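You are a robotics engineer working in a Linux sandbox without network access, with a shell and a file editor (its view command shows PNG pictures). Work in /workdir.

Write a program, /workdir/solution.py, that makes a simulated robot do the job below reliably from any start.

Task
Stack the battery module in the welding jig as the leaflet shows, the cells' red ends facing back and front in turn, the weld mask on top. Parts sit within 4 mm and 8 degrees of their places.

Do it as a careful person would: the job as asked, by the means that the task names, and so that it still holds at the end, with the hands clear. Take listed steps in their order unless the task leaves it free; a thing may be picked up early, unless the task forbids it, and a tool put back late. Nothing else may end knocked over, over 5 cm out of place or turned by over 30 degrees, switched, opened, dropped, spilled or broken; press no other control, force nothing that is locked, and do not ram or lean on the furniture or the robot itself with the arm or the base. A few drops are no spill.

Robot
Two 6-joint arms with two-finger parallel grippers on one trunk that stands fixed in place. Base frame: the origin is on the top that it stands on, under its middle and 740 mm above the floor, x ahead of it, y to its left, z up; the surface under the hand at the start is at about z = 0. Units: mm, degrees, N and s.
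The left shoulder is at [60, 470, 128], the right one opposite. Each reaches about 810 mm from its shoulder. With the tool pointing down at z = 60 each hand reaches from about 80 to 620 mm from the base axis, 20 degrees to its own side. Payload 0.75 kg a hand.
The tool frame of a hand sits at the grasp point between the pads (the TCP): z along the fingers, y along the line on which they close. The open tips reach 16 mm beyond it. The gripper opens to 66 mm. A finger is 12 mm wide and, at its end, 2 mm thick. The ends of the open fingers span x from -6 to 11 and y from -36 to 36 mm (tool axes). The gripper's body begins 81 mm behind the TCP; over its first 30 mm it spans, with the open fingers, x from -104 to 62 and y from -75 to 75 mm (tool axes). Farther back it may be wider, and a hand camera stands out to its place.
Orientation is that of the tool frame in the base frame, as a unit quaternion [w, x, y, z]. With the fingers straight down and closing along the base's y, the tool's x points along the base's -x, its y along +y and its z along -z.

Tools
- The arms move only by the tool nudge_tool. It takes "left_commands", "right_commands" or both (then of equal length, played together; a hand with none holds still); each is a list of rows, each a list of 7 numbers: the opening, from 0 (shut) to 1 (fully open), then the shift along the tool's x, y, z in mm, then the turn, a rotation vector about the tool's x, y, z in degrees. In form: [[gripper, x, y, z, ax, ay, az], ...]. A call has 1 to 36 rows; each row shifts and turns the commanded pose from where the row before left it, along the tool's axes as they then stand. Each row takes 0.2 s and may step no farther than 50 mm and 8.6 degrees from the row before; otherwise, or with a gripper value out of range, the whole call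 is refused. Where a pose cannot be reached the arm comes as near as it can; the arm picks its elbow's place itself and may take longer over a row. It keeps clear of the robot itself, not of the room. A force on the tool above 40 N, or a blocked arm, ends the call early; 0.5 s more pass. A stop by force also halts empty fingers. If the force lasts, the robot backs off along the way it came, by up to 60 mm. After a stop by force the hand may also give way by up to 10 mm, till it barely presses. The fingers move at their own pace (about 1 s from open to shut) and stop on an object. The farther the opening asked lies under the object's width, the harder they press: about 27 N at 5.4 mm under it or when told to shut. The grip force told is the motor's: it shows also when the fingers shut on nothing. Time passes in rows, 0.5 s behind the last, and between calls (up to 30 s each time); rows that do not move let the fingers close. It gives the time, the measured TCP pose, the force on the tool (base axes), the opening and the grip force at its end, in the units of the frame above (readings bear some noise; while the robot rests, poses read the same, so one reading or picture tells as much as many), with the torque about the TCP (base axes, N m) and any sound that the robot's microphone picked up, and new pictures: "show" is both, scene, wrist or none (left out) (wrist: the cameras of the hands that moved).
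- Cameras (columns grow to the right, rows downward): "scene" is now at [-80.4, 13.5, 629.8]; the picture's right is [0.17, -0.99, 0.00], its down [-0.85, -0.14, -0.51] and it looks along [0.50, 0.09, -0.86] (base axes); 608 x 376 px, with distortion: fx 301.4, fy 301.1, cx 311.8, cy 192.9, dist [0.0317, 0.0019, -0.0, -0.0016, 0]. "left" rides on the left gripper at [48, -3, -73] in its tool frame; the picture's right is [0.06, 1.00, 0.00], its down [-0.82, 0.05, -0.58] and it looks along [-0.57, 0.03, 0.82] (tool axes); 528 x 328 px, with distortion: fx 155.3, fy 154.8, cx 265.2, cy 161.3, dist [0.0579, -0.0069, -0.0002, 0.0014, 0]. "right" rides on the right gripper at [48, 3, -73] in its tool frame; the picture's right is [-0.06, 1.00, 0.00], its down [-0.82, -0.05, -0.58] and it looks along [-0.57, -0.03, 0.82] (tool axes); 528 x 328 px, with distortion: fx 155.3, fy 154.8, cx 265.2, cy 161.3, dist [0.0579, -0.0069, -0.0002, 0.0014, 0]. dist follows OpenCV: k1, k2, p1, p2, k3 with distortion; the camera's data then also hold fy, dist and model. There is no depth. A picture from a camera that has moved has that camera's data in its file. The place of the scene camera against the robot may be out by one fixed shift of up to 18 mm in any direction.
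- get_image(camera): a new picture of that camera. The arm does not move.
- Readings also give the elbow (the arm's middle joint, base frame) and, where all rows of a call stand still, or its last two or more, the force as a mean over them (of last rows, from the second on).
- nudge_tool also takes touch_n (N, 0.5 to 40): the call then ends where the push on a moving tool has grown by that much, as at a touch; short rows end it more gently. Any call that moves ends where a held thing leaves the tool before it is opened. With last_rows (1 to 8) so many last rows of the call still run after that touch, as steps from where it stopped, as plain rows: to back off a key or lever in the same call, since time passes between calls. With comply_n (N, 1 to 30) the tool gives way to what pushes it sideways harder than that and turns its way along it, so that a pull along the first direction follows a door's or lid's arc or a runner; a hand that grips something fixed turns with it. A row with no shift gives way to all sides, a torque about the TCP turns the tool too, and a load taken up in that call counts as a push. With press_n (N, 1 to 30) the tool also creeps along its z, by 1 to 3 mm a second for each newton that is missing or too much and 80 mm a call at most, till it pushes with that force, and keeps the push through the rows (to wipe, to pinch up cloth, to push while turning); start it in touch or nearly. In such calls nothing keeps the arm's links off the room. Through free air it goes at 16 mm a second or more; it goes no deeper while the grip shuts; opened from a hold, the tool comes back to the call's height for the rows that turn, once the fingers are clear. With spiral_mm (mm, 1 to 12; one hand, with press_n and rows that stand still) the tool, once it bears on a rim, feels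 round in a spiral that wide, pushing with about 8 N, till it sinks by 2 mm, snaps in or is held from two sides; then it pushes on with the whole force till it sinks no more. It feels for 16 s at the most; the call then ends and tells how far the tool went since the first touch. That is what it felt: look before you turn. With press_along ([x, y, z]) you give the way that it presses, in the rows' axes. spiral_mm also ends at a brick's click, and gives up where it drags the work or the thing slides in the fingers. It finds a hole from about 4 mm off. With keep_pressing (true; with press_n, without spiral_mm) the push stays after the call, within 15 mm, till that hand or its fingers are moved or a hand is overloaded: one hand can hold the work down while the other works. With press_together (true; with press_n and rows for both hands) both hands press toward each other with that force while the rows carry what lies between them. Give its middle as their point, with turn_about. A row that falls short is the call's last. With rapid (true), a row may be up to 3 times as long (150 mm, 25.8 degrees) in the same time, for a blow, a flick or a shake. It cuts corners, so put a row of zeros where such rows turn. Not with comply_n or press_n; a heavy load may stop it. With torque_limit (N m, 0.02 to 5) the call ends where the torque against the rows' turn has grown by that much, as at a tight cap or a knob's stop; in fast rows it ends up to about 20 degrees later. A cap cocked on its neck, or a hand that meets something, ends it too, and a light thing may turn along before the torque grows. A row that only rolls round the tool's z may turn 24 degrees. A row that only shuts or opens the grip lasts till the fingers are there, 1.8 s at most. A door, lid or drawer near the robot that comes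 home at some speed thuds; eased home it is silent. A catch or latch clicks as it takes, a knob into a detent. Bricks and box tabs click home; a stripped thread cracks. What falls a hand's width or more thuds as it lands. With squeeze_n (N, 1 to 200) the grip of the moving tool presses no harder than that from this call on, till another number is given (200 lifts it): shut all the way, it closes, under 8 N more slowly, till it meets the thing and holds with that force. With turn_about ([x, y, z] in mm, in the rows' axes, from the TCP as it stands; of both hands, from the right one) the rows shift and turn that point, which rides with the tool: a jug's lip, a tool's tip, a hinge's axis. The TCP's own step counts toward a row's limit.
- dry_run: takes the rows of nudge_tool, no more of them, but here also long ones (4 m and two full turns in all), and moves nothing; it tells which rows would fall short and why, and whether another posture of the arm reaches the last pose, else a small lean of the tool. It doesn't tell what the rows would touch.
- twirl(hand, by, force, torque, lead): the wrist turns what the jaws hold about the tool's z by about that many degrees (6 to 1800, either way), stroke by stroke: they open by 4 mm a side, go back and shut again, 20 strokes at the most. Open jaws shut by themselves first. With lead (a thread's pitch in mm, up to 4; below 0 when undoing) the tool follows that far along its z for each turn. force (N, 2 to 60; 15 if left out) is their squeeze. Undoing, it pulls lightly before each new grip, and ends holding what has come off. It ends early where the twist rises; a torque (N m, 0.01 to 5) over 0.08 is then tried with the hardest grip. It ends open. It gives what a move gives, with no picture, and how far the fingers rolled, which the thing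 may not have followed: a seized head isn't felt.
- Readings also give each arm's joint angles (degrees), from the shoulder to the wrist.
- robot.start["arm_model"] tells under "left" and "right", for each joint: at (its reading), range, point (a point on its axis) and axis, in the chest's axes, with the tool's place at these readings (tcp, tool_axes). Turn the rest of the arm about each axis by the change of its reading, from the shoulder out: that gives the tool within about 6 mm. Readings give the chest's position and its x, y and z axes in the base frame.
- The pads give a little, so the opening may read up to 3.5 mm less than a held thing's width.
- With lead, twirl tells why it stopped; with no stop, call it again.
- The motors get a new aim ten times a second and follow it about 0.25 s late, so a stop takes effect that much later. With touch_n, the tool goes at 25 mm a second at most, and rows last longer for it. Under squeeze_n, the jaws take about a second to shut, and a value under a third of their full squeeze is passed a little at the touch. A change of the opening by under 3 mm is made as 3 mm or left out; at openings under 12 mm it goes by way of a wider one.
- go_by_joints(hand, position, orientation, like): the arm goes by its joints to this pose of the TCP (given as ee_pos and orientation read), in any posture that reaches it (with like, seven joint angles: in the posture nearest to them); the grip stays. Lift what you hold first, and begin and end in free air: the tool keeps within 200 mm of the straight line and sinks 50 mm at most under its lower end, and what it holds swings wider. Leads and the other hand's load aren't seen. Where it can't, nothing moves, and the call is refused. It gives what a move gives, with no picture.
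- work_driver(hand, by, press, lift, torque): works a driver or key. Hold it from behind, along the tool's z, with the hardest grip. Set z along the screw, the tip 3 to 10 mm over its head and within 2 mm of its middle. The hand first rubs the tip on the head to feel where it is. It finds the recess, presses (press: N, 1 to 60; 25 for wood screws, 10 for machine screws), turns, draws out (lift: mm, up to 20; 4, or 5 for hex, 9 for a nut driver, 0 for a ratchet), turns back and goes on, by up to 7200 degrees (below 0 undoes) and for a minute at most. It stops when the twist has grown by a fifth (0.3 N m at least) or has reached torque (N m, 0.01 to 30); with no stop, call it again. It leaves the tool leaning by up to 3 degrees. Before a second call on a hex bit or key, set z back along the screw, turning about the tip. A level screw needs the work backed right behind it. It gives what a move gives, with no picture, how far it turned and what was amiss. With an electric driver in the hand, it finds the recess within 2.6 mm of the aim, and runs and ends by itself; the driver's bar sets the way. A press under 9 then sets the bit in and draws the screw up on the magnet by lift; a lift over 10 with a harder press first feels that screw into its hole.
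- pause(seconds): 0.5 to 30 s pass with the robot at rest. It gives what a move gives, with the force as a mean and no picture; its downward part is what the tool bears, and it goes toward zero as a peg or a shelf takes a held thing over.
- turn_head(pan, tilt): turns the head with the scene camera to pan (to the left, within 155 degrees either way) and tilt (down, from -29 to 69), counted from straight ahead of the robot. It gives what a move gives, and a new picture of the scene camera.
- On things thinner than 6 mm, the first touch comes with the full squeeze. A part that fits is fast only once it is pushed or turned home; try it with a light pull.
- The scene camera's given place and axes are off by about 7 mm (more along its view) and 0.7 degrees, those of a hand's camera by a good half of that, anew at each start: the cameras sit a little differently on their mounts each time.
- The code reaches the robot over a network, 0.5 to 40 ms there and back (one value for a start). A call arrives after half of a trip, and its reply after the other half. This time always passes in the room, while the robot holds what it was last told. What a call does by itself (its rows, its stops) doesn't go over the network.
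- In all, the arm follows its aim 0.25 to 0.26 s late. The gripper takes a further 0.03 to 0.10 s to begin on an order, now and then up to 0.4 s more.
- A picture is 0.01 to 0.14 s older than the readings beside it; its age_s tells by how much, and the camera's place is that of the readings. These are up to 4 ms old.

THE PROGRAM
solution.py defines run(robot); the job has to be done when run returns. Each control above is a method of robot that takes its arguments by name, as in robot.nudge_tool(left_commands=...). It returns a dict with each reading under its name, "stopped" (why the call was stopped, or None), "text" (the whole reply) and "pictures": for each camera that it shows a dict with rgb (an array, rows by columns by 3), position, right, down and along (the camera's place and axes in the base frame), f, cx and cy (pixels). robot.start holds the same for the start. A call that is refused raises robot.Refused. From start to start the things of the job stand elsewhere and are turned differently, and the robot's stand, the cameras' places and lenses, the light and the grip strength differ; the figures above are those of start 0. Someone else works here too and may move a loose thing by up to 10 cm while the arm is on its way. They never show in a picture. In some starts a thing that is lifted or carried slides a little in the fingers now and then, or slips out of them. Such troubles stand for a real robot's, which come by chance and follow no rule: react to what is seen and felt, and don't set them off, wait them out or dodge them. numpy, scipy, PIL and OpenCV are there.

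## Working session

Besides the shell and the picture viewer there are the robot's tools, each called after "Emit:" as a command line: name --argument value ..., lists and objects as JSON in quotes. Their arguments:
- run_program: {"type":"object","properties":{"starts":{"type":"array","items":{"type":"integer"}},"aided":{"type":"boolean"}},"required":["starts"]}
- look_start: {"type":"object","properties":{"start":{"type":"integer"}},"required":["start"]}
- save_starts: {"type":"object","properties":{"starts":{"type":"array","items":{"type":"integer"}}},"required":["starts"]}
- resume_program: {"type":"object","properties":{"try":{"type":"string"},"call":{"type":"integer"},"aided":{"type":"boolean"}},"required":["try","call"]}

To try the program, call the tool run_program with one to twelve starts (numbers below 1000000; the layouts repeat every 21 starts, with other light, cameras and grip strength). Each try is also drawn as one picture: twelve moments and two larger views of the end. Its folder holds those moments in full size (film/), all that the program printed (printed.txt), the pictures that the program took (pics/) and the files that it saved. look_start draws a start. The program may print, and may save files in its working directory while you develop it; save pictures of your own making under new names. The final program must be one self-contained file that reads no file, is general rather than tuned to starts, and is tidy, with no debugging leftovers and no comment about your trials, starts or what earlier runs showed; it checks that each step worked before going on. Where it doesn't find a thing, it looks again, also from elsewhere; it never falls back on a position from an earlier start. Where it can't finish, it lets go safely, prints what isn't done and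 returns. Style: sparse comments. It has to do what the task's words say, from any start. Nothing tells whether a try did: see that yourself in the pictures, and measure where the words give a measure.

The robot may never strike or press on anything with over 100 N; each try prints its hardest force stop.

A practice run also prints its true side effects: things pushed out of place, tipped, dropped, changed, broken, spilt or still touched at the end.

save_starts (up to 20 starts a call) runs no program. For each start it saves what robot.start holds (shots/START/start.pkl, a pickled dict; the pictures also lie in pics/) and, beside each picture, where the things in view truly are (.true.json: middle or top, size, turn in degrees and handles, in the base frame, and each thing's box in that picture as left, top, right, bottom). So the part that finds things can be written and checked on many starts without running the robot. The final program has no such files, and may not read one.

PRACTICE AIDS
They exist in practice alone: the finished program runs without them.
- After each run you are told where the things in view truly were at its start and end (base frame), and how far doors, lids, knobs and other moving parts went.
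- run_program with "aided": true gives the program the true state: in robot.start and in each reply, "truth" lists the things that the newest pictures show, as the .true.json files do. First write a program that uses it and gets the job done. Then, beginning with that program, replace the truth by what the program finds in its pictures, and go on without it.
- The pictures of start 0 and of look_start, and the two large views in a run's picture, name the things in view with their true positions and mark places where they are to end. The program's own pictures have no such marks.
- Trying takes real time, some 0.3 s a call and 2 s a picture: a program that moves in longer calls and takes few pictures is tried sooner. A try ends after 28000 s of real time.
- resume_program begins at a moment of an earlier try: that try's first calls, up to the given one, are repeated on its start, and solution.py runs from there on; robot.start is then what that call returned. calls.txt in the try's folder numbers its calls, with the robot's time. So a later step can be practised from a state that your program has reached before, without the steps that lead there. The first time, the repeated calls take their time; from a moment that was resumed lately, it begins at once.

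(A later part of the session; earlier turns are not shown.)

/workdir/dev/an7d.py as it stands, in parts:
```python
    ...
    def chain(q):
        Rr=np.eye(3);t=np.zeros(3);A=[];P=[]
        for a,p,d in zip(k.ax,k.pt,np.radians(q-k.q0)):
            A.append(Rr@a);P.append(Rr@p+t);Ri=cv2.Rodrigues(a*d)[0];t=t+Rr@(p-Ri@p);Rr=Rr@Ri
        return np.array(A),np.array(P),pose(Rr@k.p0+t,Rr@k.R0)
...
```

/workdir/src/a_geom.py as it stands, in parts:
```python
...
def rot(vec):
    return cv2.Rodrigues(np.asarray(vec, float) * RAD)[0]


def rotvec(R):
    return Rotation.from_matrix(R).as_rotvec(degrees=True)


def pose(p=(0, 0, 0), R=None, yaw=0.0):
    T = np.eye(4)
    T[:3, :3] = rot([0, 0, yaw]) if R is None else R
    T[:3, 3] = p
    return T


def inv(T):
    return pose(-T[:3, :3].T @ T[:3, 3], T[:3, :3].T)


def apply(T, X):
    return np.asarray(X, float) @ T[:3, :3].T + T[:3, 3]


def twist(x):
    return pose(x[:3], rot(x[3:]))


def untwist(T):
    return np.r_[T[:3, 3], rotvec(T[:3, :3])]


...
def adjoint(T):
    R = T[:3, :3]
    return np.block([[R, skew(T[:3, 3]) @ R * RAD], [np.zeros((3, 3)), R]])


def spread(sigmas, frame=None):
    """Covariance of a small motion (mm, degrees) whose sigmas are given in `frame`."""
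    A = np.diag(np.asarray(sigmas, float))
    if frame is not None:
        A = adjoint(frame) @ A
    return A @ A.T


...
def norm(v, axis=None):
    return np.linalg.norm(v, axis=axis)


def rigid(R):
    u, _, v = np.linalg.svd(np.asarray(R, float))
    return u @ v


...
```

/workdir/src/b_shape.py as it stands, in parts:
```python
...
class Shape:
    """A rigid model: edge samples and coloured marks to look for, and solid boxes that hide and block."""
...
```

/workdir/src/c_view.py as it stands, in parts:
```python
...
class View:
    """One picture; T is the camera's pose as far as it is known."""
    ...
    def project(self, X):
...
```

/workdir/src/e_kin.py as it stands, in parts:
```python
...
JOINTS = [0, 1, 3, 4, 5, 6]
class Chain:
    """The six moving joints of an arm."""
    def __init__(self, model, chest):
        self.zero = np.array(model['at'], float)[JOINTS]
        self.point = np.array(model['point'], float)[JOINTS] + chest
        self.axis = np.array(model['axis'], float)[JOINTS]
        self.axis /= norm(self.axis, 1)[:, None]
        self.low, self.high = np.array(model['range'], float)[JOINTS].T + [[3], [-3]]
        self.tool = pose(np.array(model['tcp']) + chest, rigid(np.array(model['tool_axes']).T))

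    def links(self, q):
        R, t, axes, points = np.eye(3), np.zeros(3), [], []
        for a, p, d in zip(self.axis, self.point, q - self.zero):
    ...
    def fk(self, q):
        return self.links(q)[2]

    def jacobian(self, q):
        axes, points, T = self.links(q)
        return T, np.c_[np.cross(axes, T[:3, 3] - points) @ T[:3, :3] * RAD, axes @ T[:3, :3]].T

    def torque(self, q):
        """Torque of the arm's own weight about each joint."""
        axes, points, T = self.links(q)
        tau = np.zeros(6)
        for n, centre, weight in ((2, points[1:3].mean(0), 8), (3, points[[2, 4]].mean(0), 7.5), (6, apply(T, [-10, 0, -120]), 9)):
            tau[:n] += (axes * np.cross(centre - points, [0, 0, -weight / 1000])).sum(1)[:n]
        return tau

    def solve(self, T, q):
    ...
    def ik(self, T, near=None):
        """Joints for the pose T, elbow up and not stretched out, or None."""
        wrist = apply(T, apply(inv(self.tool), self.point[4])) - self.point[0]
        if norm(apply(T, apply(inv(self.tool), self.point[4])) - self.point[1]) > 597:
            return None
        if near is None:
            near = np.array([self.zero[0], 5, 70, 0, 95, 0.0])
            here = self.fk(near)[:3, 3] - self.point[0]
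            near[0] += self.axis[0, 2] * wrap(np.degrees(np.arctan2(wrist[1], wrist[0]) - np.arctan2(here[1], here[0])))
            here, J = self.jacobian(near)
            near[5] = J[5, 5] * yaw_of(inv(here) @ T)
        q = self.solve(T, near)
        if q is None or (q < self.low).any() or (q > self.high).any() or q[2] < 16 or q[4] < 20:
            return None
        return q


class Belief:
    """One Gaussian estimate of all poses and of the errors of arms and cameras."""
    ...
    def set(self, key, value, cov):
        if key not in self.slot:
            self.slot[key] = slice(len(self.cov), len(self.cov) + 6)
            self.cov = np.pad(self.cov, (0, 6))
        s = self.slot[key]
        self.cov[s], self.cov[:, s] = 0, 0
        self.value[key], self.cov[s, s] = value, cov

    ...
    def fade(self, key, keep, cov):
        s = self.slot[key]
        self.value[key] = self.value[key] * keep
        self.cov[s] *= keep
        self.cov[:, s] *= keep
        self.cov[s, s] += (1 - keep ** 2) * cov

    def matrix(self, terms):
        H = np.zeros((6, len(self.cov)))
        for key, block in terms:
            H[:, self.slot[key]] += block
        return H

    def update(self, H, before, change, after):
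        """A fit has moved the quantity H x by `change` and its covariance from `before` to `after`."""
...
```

View /workdir/pics/a.png

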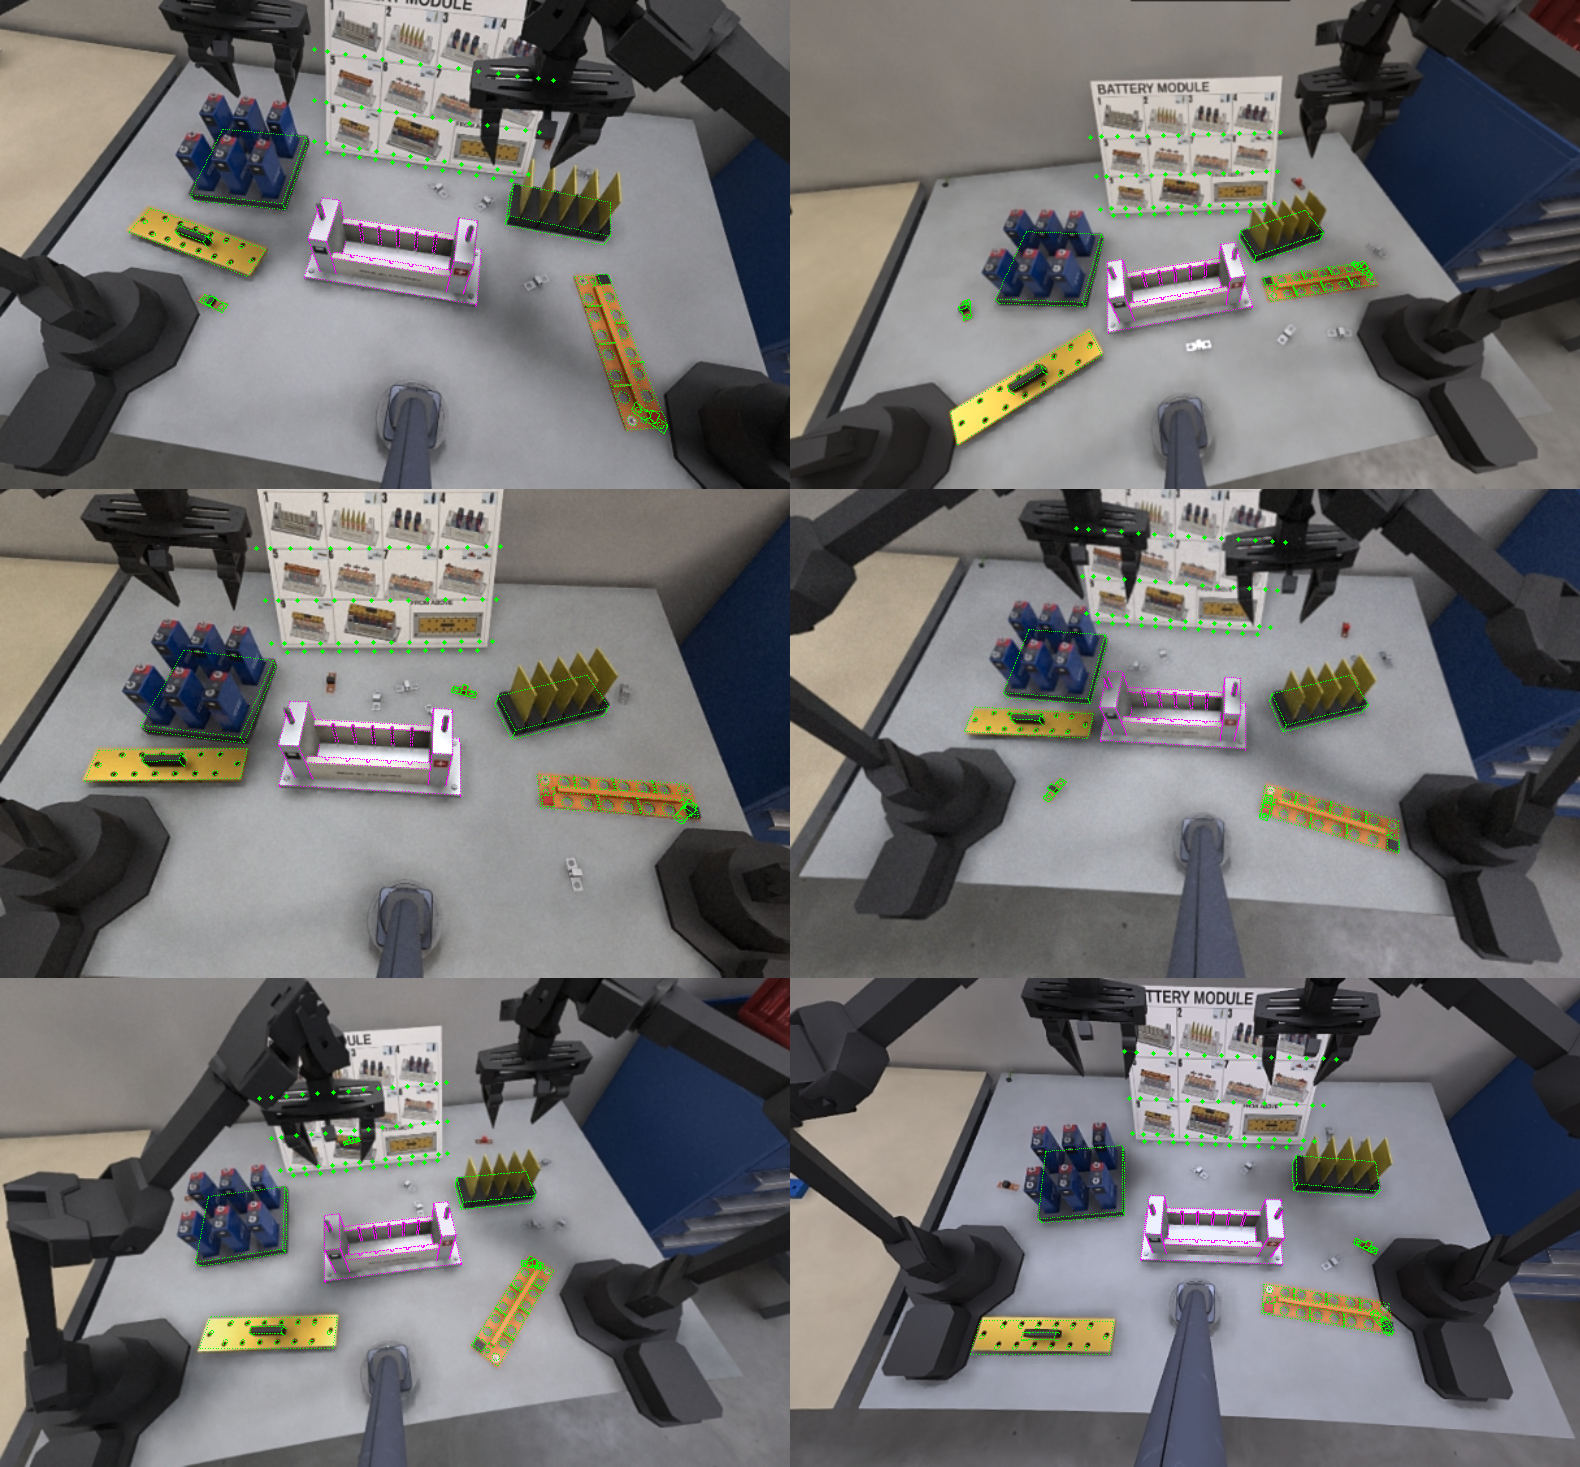

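```bash
cd /workdir; python3 - <<'E'
s=open('src/e_kin.py').read()
s=s.replace("""        wrist = apply(T, apply(inv(self.tool), self.point[4])) - self.point[0]
        if norm(apply(T, apply(inv(self.tool), self.point[4])) - self.point[1]) > 597:
            return None
""","""        wrist = apply(T, self.wrist) - self.point[1]
        if norm(wrist) > self.span:
            return None
""").replace("here = self.fk(near)[:3, 3] - self.point[0]","here = self.fk(near)[:3, 3] - self.point[1]")
s=s.replace("""np.array(model['tool_axes']).T))
""","""np.array(model['tool_axes']).T))
        self.wrist = apply(inv(self.tool), self.point[4])
        self.span = .992 * (norm(self.point[2] - self.point[1]) + norm(self.point[4] - self.point[2]))
""").replace("q[2] < 16 or","q[2] < 14 or")
open('src/e_kin.py','w').write(s)
E
cat > src/f_arm.py <<'E'


# ---------------------------------------------------------------- arms and head

MOUNT = {'left': pose([48, -3, -72.5], rot([-28.0, -26.4, 83.63])), 'right': pose([48, 3, -73], rot([-26.85, -28.5, 90.22]))}
SLACK = spread([.5, .5, .6, .2, .2, .15])
DOWN = np.diag([-1.0, 1, -1])
TIPS = np.array([5, 0, 16.0])
OPEN = 66.0
FINGER_OUTLINE = np.array([[10, 1.5, 15.9], [10, 0, 16.6], [-.2, -.6, 15], [-22.6, 5.5, -51.5], [-22, 70, -55],
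                           [20, 70, -45], [21.5, 36, -35], [19.8, 23.4, -34.4]])


class Trouble(Exception):
    """A step did not go as planned."""


def finger_shape(width):
    s = Shape(2.0)
    for e in (-1, 1):
        for a, b, out, step in (((10, 1.5, 15.9), (18.4, 20.1, -26.8), (1, 0, 0), 2), ((8, -.1, 16.3), (1.8, -.4, 15.3), (0, 0, 1), 1),
                                ((.6, -.4, 16.1), (-20.3, 4.9, -44.8), (-1, 0, 0), 2), ((6.2, 7.4, -55.2), (17.9, 7.65, -55.1), (0, 0, 1), 1),
                                ((12.4, 6.3, -43.9), (20.2, 7.3, -52.3), (-1, 0, 0), 1), ((8.5, 5.5, -29.9), (11.2, 5.9, -41.6), (-1, 0, 0), 1)):
            a, b = ((np.array(p) + [0, width / 2, 0]) * [1, e, 1] for p in (a, b))
            s.line(a, b, out, DARK, trim=1, step=step)
    return s.done()


def hand_balls(width):
    """Fingers, camera, body and wrist as balls (x, y, z, radius) in the tool's frame."""
    balls = [(x, e * (width / 2 + y), 16 - u, 0) for u in range(0, 53, 4) for e in (-1, 1)
             for x in np.linspace(-.335 * u, 10 + .195 * u, 3) for y in np.linspace(.09 * u, 2 + .43 * u, 2 + u // 20)]
    balls += [(x, e * (width / 2 + y), z, 12) for x in (-12, 10) for y in (18, 36) for z in (-48, -68) for e in (-1, 1)]
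    balls += [(52, y, -78, 16) for y in (-12, 12)]
    balls += [(x, y, z, 13) for x in np.linspace(-91, 49, 8) for y in np.linspace(-62, 62, 7) for z in (-94, -112)]
    return np.array(balls + [(0, 0, -150, 55), (0, 0, -205, 50)], float)


class Arm:
    """An arm with its camera. Its poses are the readings, corrected by what the camera has shown."""

    def __init__(self, robot, hand, belief):
        self.robot, self.hand, self.belief = robot, hand, belief
        self.chain = Chain(robot.start['arm_model'][hand], np.array(robot.start['chest position'], float))
        self.shoulder = self.chain.point[1]
        self.offset, self.flex, self.slack, self.mount = ((hand, k) for k in ('offset', 'flex', 'slack', 'mount'))
        belief.set(self.mount, MOUNT[hand], spread([2.5, 2.5, 4, .3, .3, .3]))
        self.forget(np.zeros(6))
        self.read(robot.start)
        self.pictured, self.opening, self.held = self.q, OPEN, None
        # A joint rests at its command less (sag + side * band); both are learnt on the way.
        self.friction = np.array([[0, -.3, -.1, 0, 0, 0], [.25, .75, .45, .15, .15, .3]]).T
        self.doubt = np.tile(np.diag([.4, .25]) ** 2, (6, 1, 1))
        self.side, self.command, self.aim = np.zeros(6), self.q.copy(), self.q.copy()

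    def forget(self, offset):
        self.belief.set(self.offset, offset, spread([1, 1, 1.3, 2.2, 2, 2.2]))
        self.belief.set(self.flex, np.array([0, 0, 0, .3, .4, .4]), spread([0, .04, .08, .3, .3, .3]))
        self.belief.set(self.slack, np.zeros(6), SLACK)

    def read(self, reply):
        w, x, y, z = reply[self.hand + '_orientation']
        T = pose(reply[self.hand + '_ee_pos'], Rotation.from_quat([x, y, z, w]).as_matrix())
        q = np.array(reply[self.hand + '_joint angles'], float)[JOINTS]
        T[:3, :3] = rigid(T[:3, :3] + self.chain.fk(q)[:3, :3])
        fine = self.chain.solve(T, q)
        self.q = q if fine is None else fine
        self.width = reply[self.hand + '_gripper_width']

    def error(self, q):
        return self.belief[self.offset] + self.belief[self.flex] * self.chain.torque(q)

    def tool(self, q=None):
        q = self.q if q is None else q
        return self.chain.fk(q + self.error(q)) @ twist(self.belief[self.slack])

    def joints_for(self, T, near=None):
        q = self.chain.ik(T @ inv(twist(self.belief[self.slack])), near)
        if q is not None:
            q = q - self.error(q - self.belief[self.offset])
            return q if (q > self.chain.low - 1).all() and (q < self.chain.high + 1).all() and q[2] > 13 else None

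    def view(self, pic):
        view = View(pic)
        view.source, view.q, view.width = self, self.q, self.width
        way = untwist(inv(self.chain.fk(self.pictured)) @ self.chain.fk(self.q))
        self.belief.fade(self.slack, np.exp(-norm(way[:3]) / 250 - norm(way[3:]) / 90 - .01), SLACK)
        self.pictured = self.q
        for e in (-1, 1):
            X = (FINGER_OUTLINE + [0, self.width / 2, 0]) * [1, e, 1]
            X = np.concatenate([np.linspace(a, b, 12) for a, b in zip(X, np.roll(X, -1, 0))])
            uv = view.project(apply(inv(self.belief[self.mount]), X))
            cv2.fillPoly(view.hidden, [np.round(uv).astype(np.int32)], 1)
        view.hidden = cv2.dilate(view.hidden, np.ones((5, 5)))
        view.hidden[int(view.c[1] + .3 * view.f[1]):] = 1
        view.T = self.camera(view)[0]
        return view

    def camera(self, view):
        """The camera's pose, and how it hangs on the estimated errors."""
        J = self.chain.jacobian(view.q + self.error(view.q))[1]
        A = adjoint(inv(self.belief[self.mount]))
        return self.tool(view.q) @ self.belief[self.mount], [
            (self.offset, A @ J), (self.flex, A @ J * self.chain.torque(view.q)), (self.slack, A), (self.mount, np.eye(6))]

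    def send(self, commands, **options):
        poses = [self.chain.fk(q) for q in (self.command, *commands)]
        rows = [[self.opening / OPEN, *map(float, untwist(inv(a) @ b))] for a, b in zip(poses, poses[1:])]
        for i in range(0, len(rows), 36):
            try:
                reply = self.robot.nudge_tool(**{self.hand + '_commands': rows[i:i + 36]}, **options)
            except self.robot.Refused as refusal:
                raise Trouble(f'a move was refused: {refusal}')
            self.read(reply)
            self.command = commands[min(i + 36, len(rows)) - 1]
            why = reply['stopped'] or next((key for key in reply if 'out of reach' in key), None)
            if why:
                self.command, self.aim, self.side = self.q + self.friction[:, 0], self.q, np.zeros(6)
                self.doubt[:, 0, 0] += .5 ** 2
                raise Trouble(f'the {self.hand} arm stopped: {why}')
        return reply

    def look(self):
        return self.view(self.send([self.command], show='wrist')['pictures'][self.hand])

    def set_opening(self, opening):
        self.opening = opening
        self.send([self.command] * 2)

    def follow(self, path, free=True):
        """Moves through joint positions, a row for each, leading each joint by its friction."""
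        commands, command, way, fresh = [], self.command, np.zeros(6), np.zeros(6, bool)
        for q in path:
            fresh = np.abs(q - self.aim) > .02
            self.side = np.where(fresh, np.sign(q - self.aim), self.side)
            way += np.abs(q - self.aim)
            self.aim = np.where(fresh, q, self.aim)
            command = np.where(fresh, q + self.friction[:, 0] + self.side * self.friction[:, 1], command)
            commands.append(command)
        self.send(commands)
        self.doubt += np.diag([.008 * way.max(), .002 * way.max()]) ** 2
        for j in np.flatnonzero(fresh & free):
            h = np.array([1, self.side[j]])
            P = self.doubt[j] + np.diag([.04, .03]) ** 2
            gain = P @ h / (h @ P @ h + .035 ** 2)
            self.friction[j] += gain * (self.command[j] - self.q[j] - h @ self.friction[j])
            self.friction[j, 1] = np.clip(self.friction[j, 1], .02, 1.5)
            self.doubt[j] = P - np.outer(gain, h @ P)

    def travel(self, nodes, speed=30.0, free=True):
        """Moves through the nodes at up to `speed` mm a row, starting and ending gently."""
        if free:
            self.aim = self.q
        fine = [self.aim]
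        for q in nodes:
            fine += list(np.linspace(fine[-1], q, int(np.abs(q - fine[-1]).max() / 2) + 2)[1:])
        fine, poses = np.array(fine), [self.chain.fk(q) for q in fine]
        steps = np.array([untwist(inv(a) @ b) for a, b in zip(poses, poses[1:])])
        rows = np.r_[0, np.cumsum(np.maximum(norm(steps[:, :3], 1) / speed, norm(steps[:, 3:], 1) / (.2 * speed)) + 1e-9)]
        pace = np.ones(1)
        while pace.sum() < rows[-1]:
            k = np.arange(len(pace) + 1)
            pace = np.minimum(1, np.minimum(.3 + .35 * k, .15 + .3 * k[::-1]))
        at = np.cumsum(pace) / pace.sum() * rows[-1]
        self.follow(np.array([np.interp(at, rows, column) for column in fine.T]).T, free)

    def line(self, start, goal):
        """Joint positions along the straight line between two poses."""
        shift, turn = goal[:3, 3] - start[:3, 3], rotvec(goal[:3, :3] @ start[:3, :3].T)
        nodes = [self.q]
        for s in np.linspace(0, 1, int(norm(shift) / 8 + norm(turn) / 4) + 2)[1:]:
            nodes.append(self.joints_for(pose(start[:3, 3] + s * shift, rot(s * turn) @ start[:3, :3]), nodes[-1]))
            if nodes[-1] is None:
                raise Trouble('a pose is out of reach')
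        return nodes[1:]

    def move(self, goal, speed=14.0):
        self.travel(self.line(self.tool(), goal), speed)

    def miss(self, goal, point):
        here = self.tool()
        return np.r_[apply(goal, point) - apply(here, point), rotvec(goal[:3, :3] @ here[:3, :3].T)]

    def settle(self, goal, point=TIPS, across=.6, height=1.2, turn=.6, tries=10):
        """Brings a point of the tool to its place in the goal pose, with the joints that move most surely."""
        scale = 1 / np.array([across, across, height, turn, turn, turn])
        for _ in range(tries):
            miss = self.miss(goal, point) * scale
            if np.abs(miss).max() < 1:
                return True
            T, J = self.chain.jacobian(self.q + self.error(self.q))
            J = np.kron(np.eye(2), T[:3, :3]) @ adjoint(pose(-np.asarray(point))) @ J * scale[:, None]
            best, step = np.inf, None
            for used in map(np.flatnonzero, list(np.ndindex(*[2] * 6))[1:]):
                dq = np.zeros(6)
                dq[used] = np.linalg.lstsq(J[:, used], miss, rcond=None)[0]
                risk = np.where(dq * self.side < 0, .025 + .06 * self.friction[:, 1], .025) + .04 * np.abs(dq)
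                cost = norm(miss - J @ dq) ** 2 + norm((risk * norm(J, 0))[used]) ** 2
                if cost < best and np.abs(dq[used]).min() > .02:
                    best, step = cost, dq
            if step is None:
                return True
            self.aim = self.q
            self.follow(np.linspace(self.q, self.q + step, int(np.abs(step).max() / 1.5) + 2)[1:])
        return np.abs(self.miss(goal, point) * scale).max() < 2

    def push(self, depth, stride, slack=4.0):
        """Goes straight down without correcting sideways, till it is there or held back. Gives how far it went."""
        start = here = self.tool()
        self.aim, done = self.q, 0.0
        while done < depth - 1e-6:
            done = min(depth, done + stride)
            goal = raised(start, -done)
            self.travel(self.line(here, goal), 5.0, free=False)
            here, went = goal, start[2, 3] - self.tool()[2, 3]
            if done - went > slack:
                break
        return went

    def relax(self):
        """Takes the command back to where the arm is, so that it presses on nothing."""
        self.aim, self.side = self.q, np.zeros(6)
        self.send(np.linspace(self.command, self.q + self.friction[:, 0], 4)[1:])


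class Head:
    def __init__(self, robot, belief):
        self.robot, self.belief = robot, belief

    def look(self, pan=0.0, tilt=58.0):
        view = View(self.robot.turn_head(pan=pan, tilt=tilt)['pictures']['scene'])
        self.belief.set(self, view.T, spread([10, 10, 12, .6, .6, .6]))
        view.source = self
        return view

    def camera(self, view):
        return self.belief[self], [(self, np.eye(6))]
E
cat >> src/a_geom.py <<'E'


def raised(T, height):
    return pose([0, 0, height]) @ T
E
cat > src/g_world.py <<'E'


# ---------------------------------------------------------------- what is where

AREA = (-60, 650, -650, 650)
NOISE = spread([.15, .15, .25, .1, .1, .08])
LINKS = ('link', 'black link', 'red link')


class Thing:
    def __init__(self, kind):
        self.kind, self.shape = kind, SHAPES[kind]
        self.holder = None
        self.place = None
        self.sure = False


class World:
    def __init__(self, robot):
        self.belief = Belief()
        self.arms = [Arm(robot, hand, self.belief) for hand in ('left', 'right')]
        self.head = Head(robot, self.belief)
        self.things = []
        self.add('stand', np.eye(4), np.zeros(6))

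    def add(self, kind, T, sigmas):
        thing = Thing(kind)
        self.things.append(thing)
        self.belief.set(thing, T, spread(sigmas))
        return thing

    def all(self, kind):
        return [t for t in self.things if t.kind == kind]

    def loose(self, kind):
        return [t for t in self.all(kind) if t.place is None]

    def where(self, thing):
        T = self.belief[thing]
        return thing.holder.tool() @ T if thing.holder else T

    def in_the_way(self, view, thing, T):
        """The other things that may hide a thing at pose T in the camera's frame, in that frame."""
        def extent(shape, pose_):
            X = apply(pose_, shape.corners.reshape(-1, 3))
            return (X[:, :2] / np.maximum(X[:, 2:], 1)).min(0), (X[:, :2] / np.maximum(X[:, 2:], 1)).max(0)
        low, high = extent(thing.shape, T)
        found = []
        for other in self.things:
            if other is not thing and other.holder in (None, view.source) and (other.sure or other.kind not in LINKS):
                To = inv(view.T) @ self.where(other)
                a, b = extent(other.shape, To)
                if (a < high + .1).all() and (b > low - .1).all():
                    found.append((other.shape, To))
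        return found

    def see(self, view, thing, need=.4, shape=None):
        """Looks for a thing where it is expected; if it is there, all estimates learn from it."""
        belief, source = self.belief, view.source
        C, terms = (belief[source.mount], [(source.mount, np.eye(6))]) if thing.holder else source.camera(view)
        T = inv(C) @ belief[thing]
        H = belief.matrix([(key, -adjoint(inv(T)) @ block) for key, block in terms] + [(thing, np.eye(6))])
        others = () if shape else self.in_the_way(view, thing, T)
        fit = Fit(view, shape or thing.shape, T, H @ belief.cov @ H.T + NOISE, others)
        if fit.score < need or fit.seen < 8:
            return False
        belief.update(H, fit.prior, untwist(inv(T) @ fit.T), fit.cov)
        view.T = source.camera(view)[0]
        return True

    def see_fingers(self, view):
        fingers = Thing('stand')
        fingers.holder = view.source
        self.belief.set(fingers, np.eye(4), np.zeros((6, 6)))
        hidden, view.hidden = view.hidden, np.zeros_like(view.hidden)
        found = self.see(view, fingers, .4, finger_shape(view.width))
        view.hidden = hidden
        return found

    def uncovered(self, view, grow=2):
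        """Where the picture shows none of the things that are known."""
        cover = np.zeros((view.h, view.w), np.uint8)
        for thing in self.things:
            if thing.kind in LINKS and not thing.sure:
                continue
            for box in apply(inv(view.T) @ self.where(thing), thing.shape.corners):
                X = np.concatenate([np.linspace(box[a], box[a | bit], 8) for a in range(8) for bit in (1, 2, 4) if not a & bit])
                X = X[X[:, 2] > 10]
                if len(X) > 2:
                    cv2.fillConvexPoly(cover, cv2.convexHull(np.round(view.project(X)).astype(np.int32)), 1)
        return 1 - np.maximum(cv2.dilate(cover, np.ones((2 * grow + 1,) * 2)), view.hidden).astype(np.float32)


class Room:
    """The boxes that a hand and its load must keep clear of."""

    def __init__(self, world, without=()):
        things = [t for t in world.things if not t.holder and t not in without]
        frames = np.array([world.belief[t] @ pose(box.mean(0)) for t in things for box in t.shape.boxes])
        self.half = np.concatenate([t.shape.boxes[:, 1] - t.shape.boxes[:, 0] for t in things]) / 2
        self.centre, self.axes, self.size = frames[:, :3, 3], frames[:, :3, :3], norm(self.half, 1)

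    def clearance(self, T, balls, floor=True):
        X = apply(T, balls[:, :3])
        low, high = X.min(0) - 45, X.max(0) + 45
        near = norm(self.centre - np.clip(self.centre, low, high), 1) < self.size
        gap = (X[:, 2] - balls[:, 3]).min() if floor else 40.0
        if near.any():
            d = np.abs((X - self.centre[near, None]) @ self.axes[near]) - self.half[near, None]
            gap = min(gap, (norm(np.maximum(d, 0), 2) + np.minimum(d.max(2), 0) - balls[:, 3]).min())
        return min(gap, 40.0)


def shape_balls(shape, T=np.eye(4)):
    """Points all over a shape at pose T."""
    X = [np.stack(np.meshgrid(*(np.linspace(a, b, int((b - a) / 12) + 2) for a, b in box.T)), -1).reshape(-1, 3) for box in shape.boxes]
    X = apply(T, np.concatenate(X))
    return np.c_[X, np.zeros(len(X))]


def route(arm, goal, room, balls):
    """A short way in joint space from the arm's place to the goal that keeps well clear of everything."""
    error = arm.error(goal)
    nodes = [arm.q, goal]
    for q in (arm.q, goal):
        T = arm.tool(q)
        inward = np.r_[arm.shoulder[:2] - T[:2, 3], 0]
        shifts = [(0, 0, z) for z in (40, 90, 150)] + [(x, 0, z) for x in (-90, 90) for z in (10, 70)]
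        shifts += [inward / norm(inward) * r + [0, 0, z] for r, z in ((40, 40), (70, 0), (70, 90), (140, 60), (140, 140), (-70, 90))]
        nodes += [n for n in (arm.joints_for(pose(s) @ T, q) for s in shifts) if n is not None]
        nodes.append(np.array([q[0], -5, 74, 0, 111, q[5]]))
    poses = [arm.chain.fk(q + error) for q in nodes]
    least = min(7, min(room.clearance(T, balls) for T in poses[:2]) - 1.5)

    def length(i, j):
        return max(norm(poses[i][:3, 3] - poses[j][:3, 3]), 2.5 * np.abs(nodes[i] - nodes[j]).max())

    def toll(i, j):
        n, total = int(length(i, j) / 12) + 1, 0.0
        for q in np.linspace(nodes[i], nodes[j], n + 1)[1:]:
            gap = room.clearance(arm.chain.fk(q + error), balls)
            if gap < least:
                return np.inf
            total += max(0, 30 - gap) ** 2 / 6
        return total

    queue, came = [(0.0, 0.0, 0, 0, True)], {}
    while queue:
        guess, cost, i, j, checked = heapq.heappop(queue)
        if j in came or guess == np.inf:
            continue
        if not checked:
            extra = toll(i, j)
            heapq.heappush(queue, (guess + extra, cost + extra, i, j, True))
            continue
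        came[j] = i
        if j == 1:
            way = [1]
            while came[way[-1]]:
                way.append(came[way[-1]])
            return [nodes[k] for k in reversed(way)]
        for k in set(range(len(nodes))) - set(came):
            c = cost + length(j, k) + 15
            heapq.heappush(queue, (c + length(k, 1), c, j, k, False))
    raise Trouble('there is no clear way')
E
sed -i '1s/^/import heapq\n\n/' src/a_geom.py
```

```text
(no output)
```

```bash
cd /workdir; ls; ls src dev runs | head -120; wc -l src/*
```

```text
dev
pics
runs
shots
solution.py
src
start0
dev:
an7.pkl
an7.py
an7b.py
an7c.py
an7d.py
ba0.py
ba1.py
core.py
ex_lib.py
ex_lib2.py
g_fing.py
g_jig.py
g_parts.py
jig.pkl
kin.py
mkviews.py
off.py
t_sweep.py
tools.py
util.py
views.pkl

runs:
002_start8
003_start0
004_start18
005_start0
006_start10
007_start10
007_start17

src:
a_geom.py
b_shape.py
c_view.py
d_models.py
e_kin.py
f_arm.py
g_world.py
   90 src/a_geom.py
   80 src/b_shape.py
  236 src/c_view.py
  171 src/d_models.py
  115 src/e_kin.py
  237 src/f_arm.py
  165 src/g_world.py
 1094 total
```

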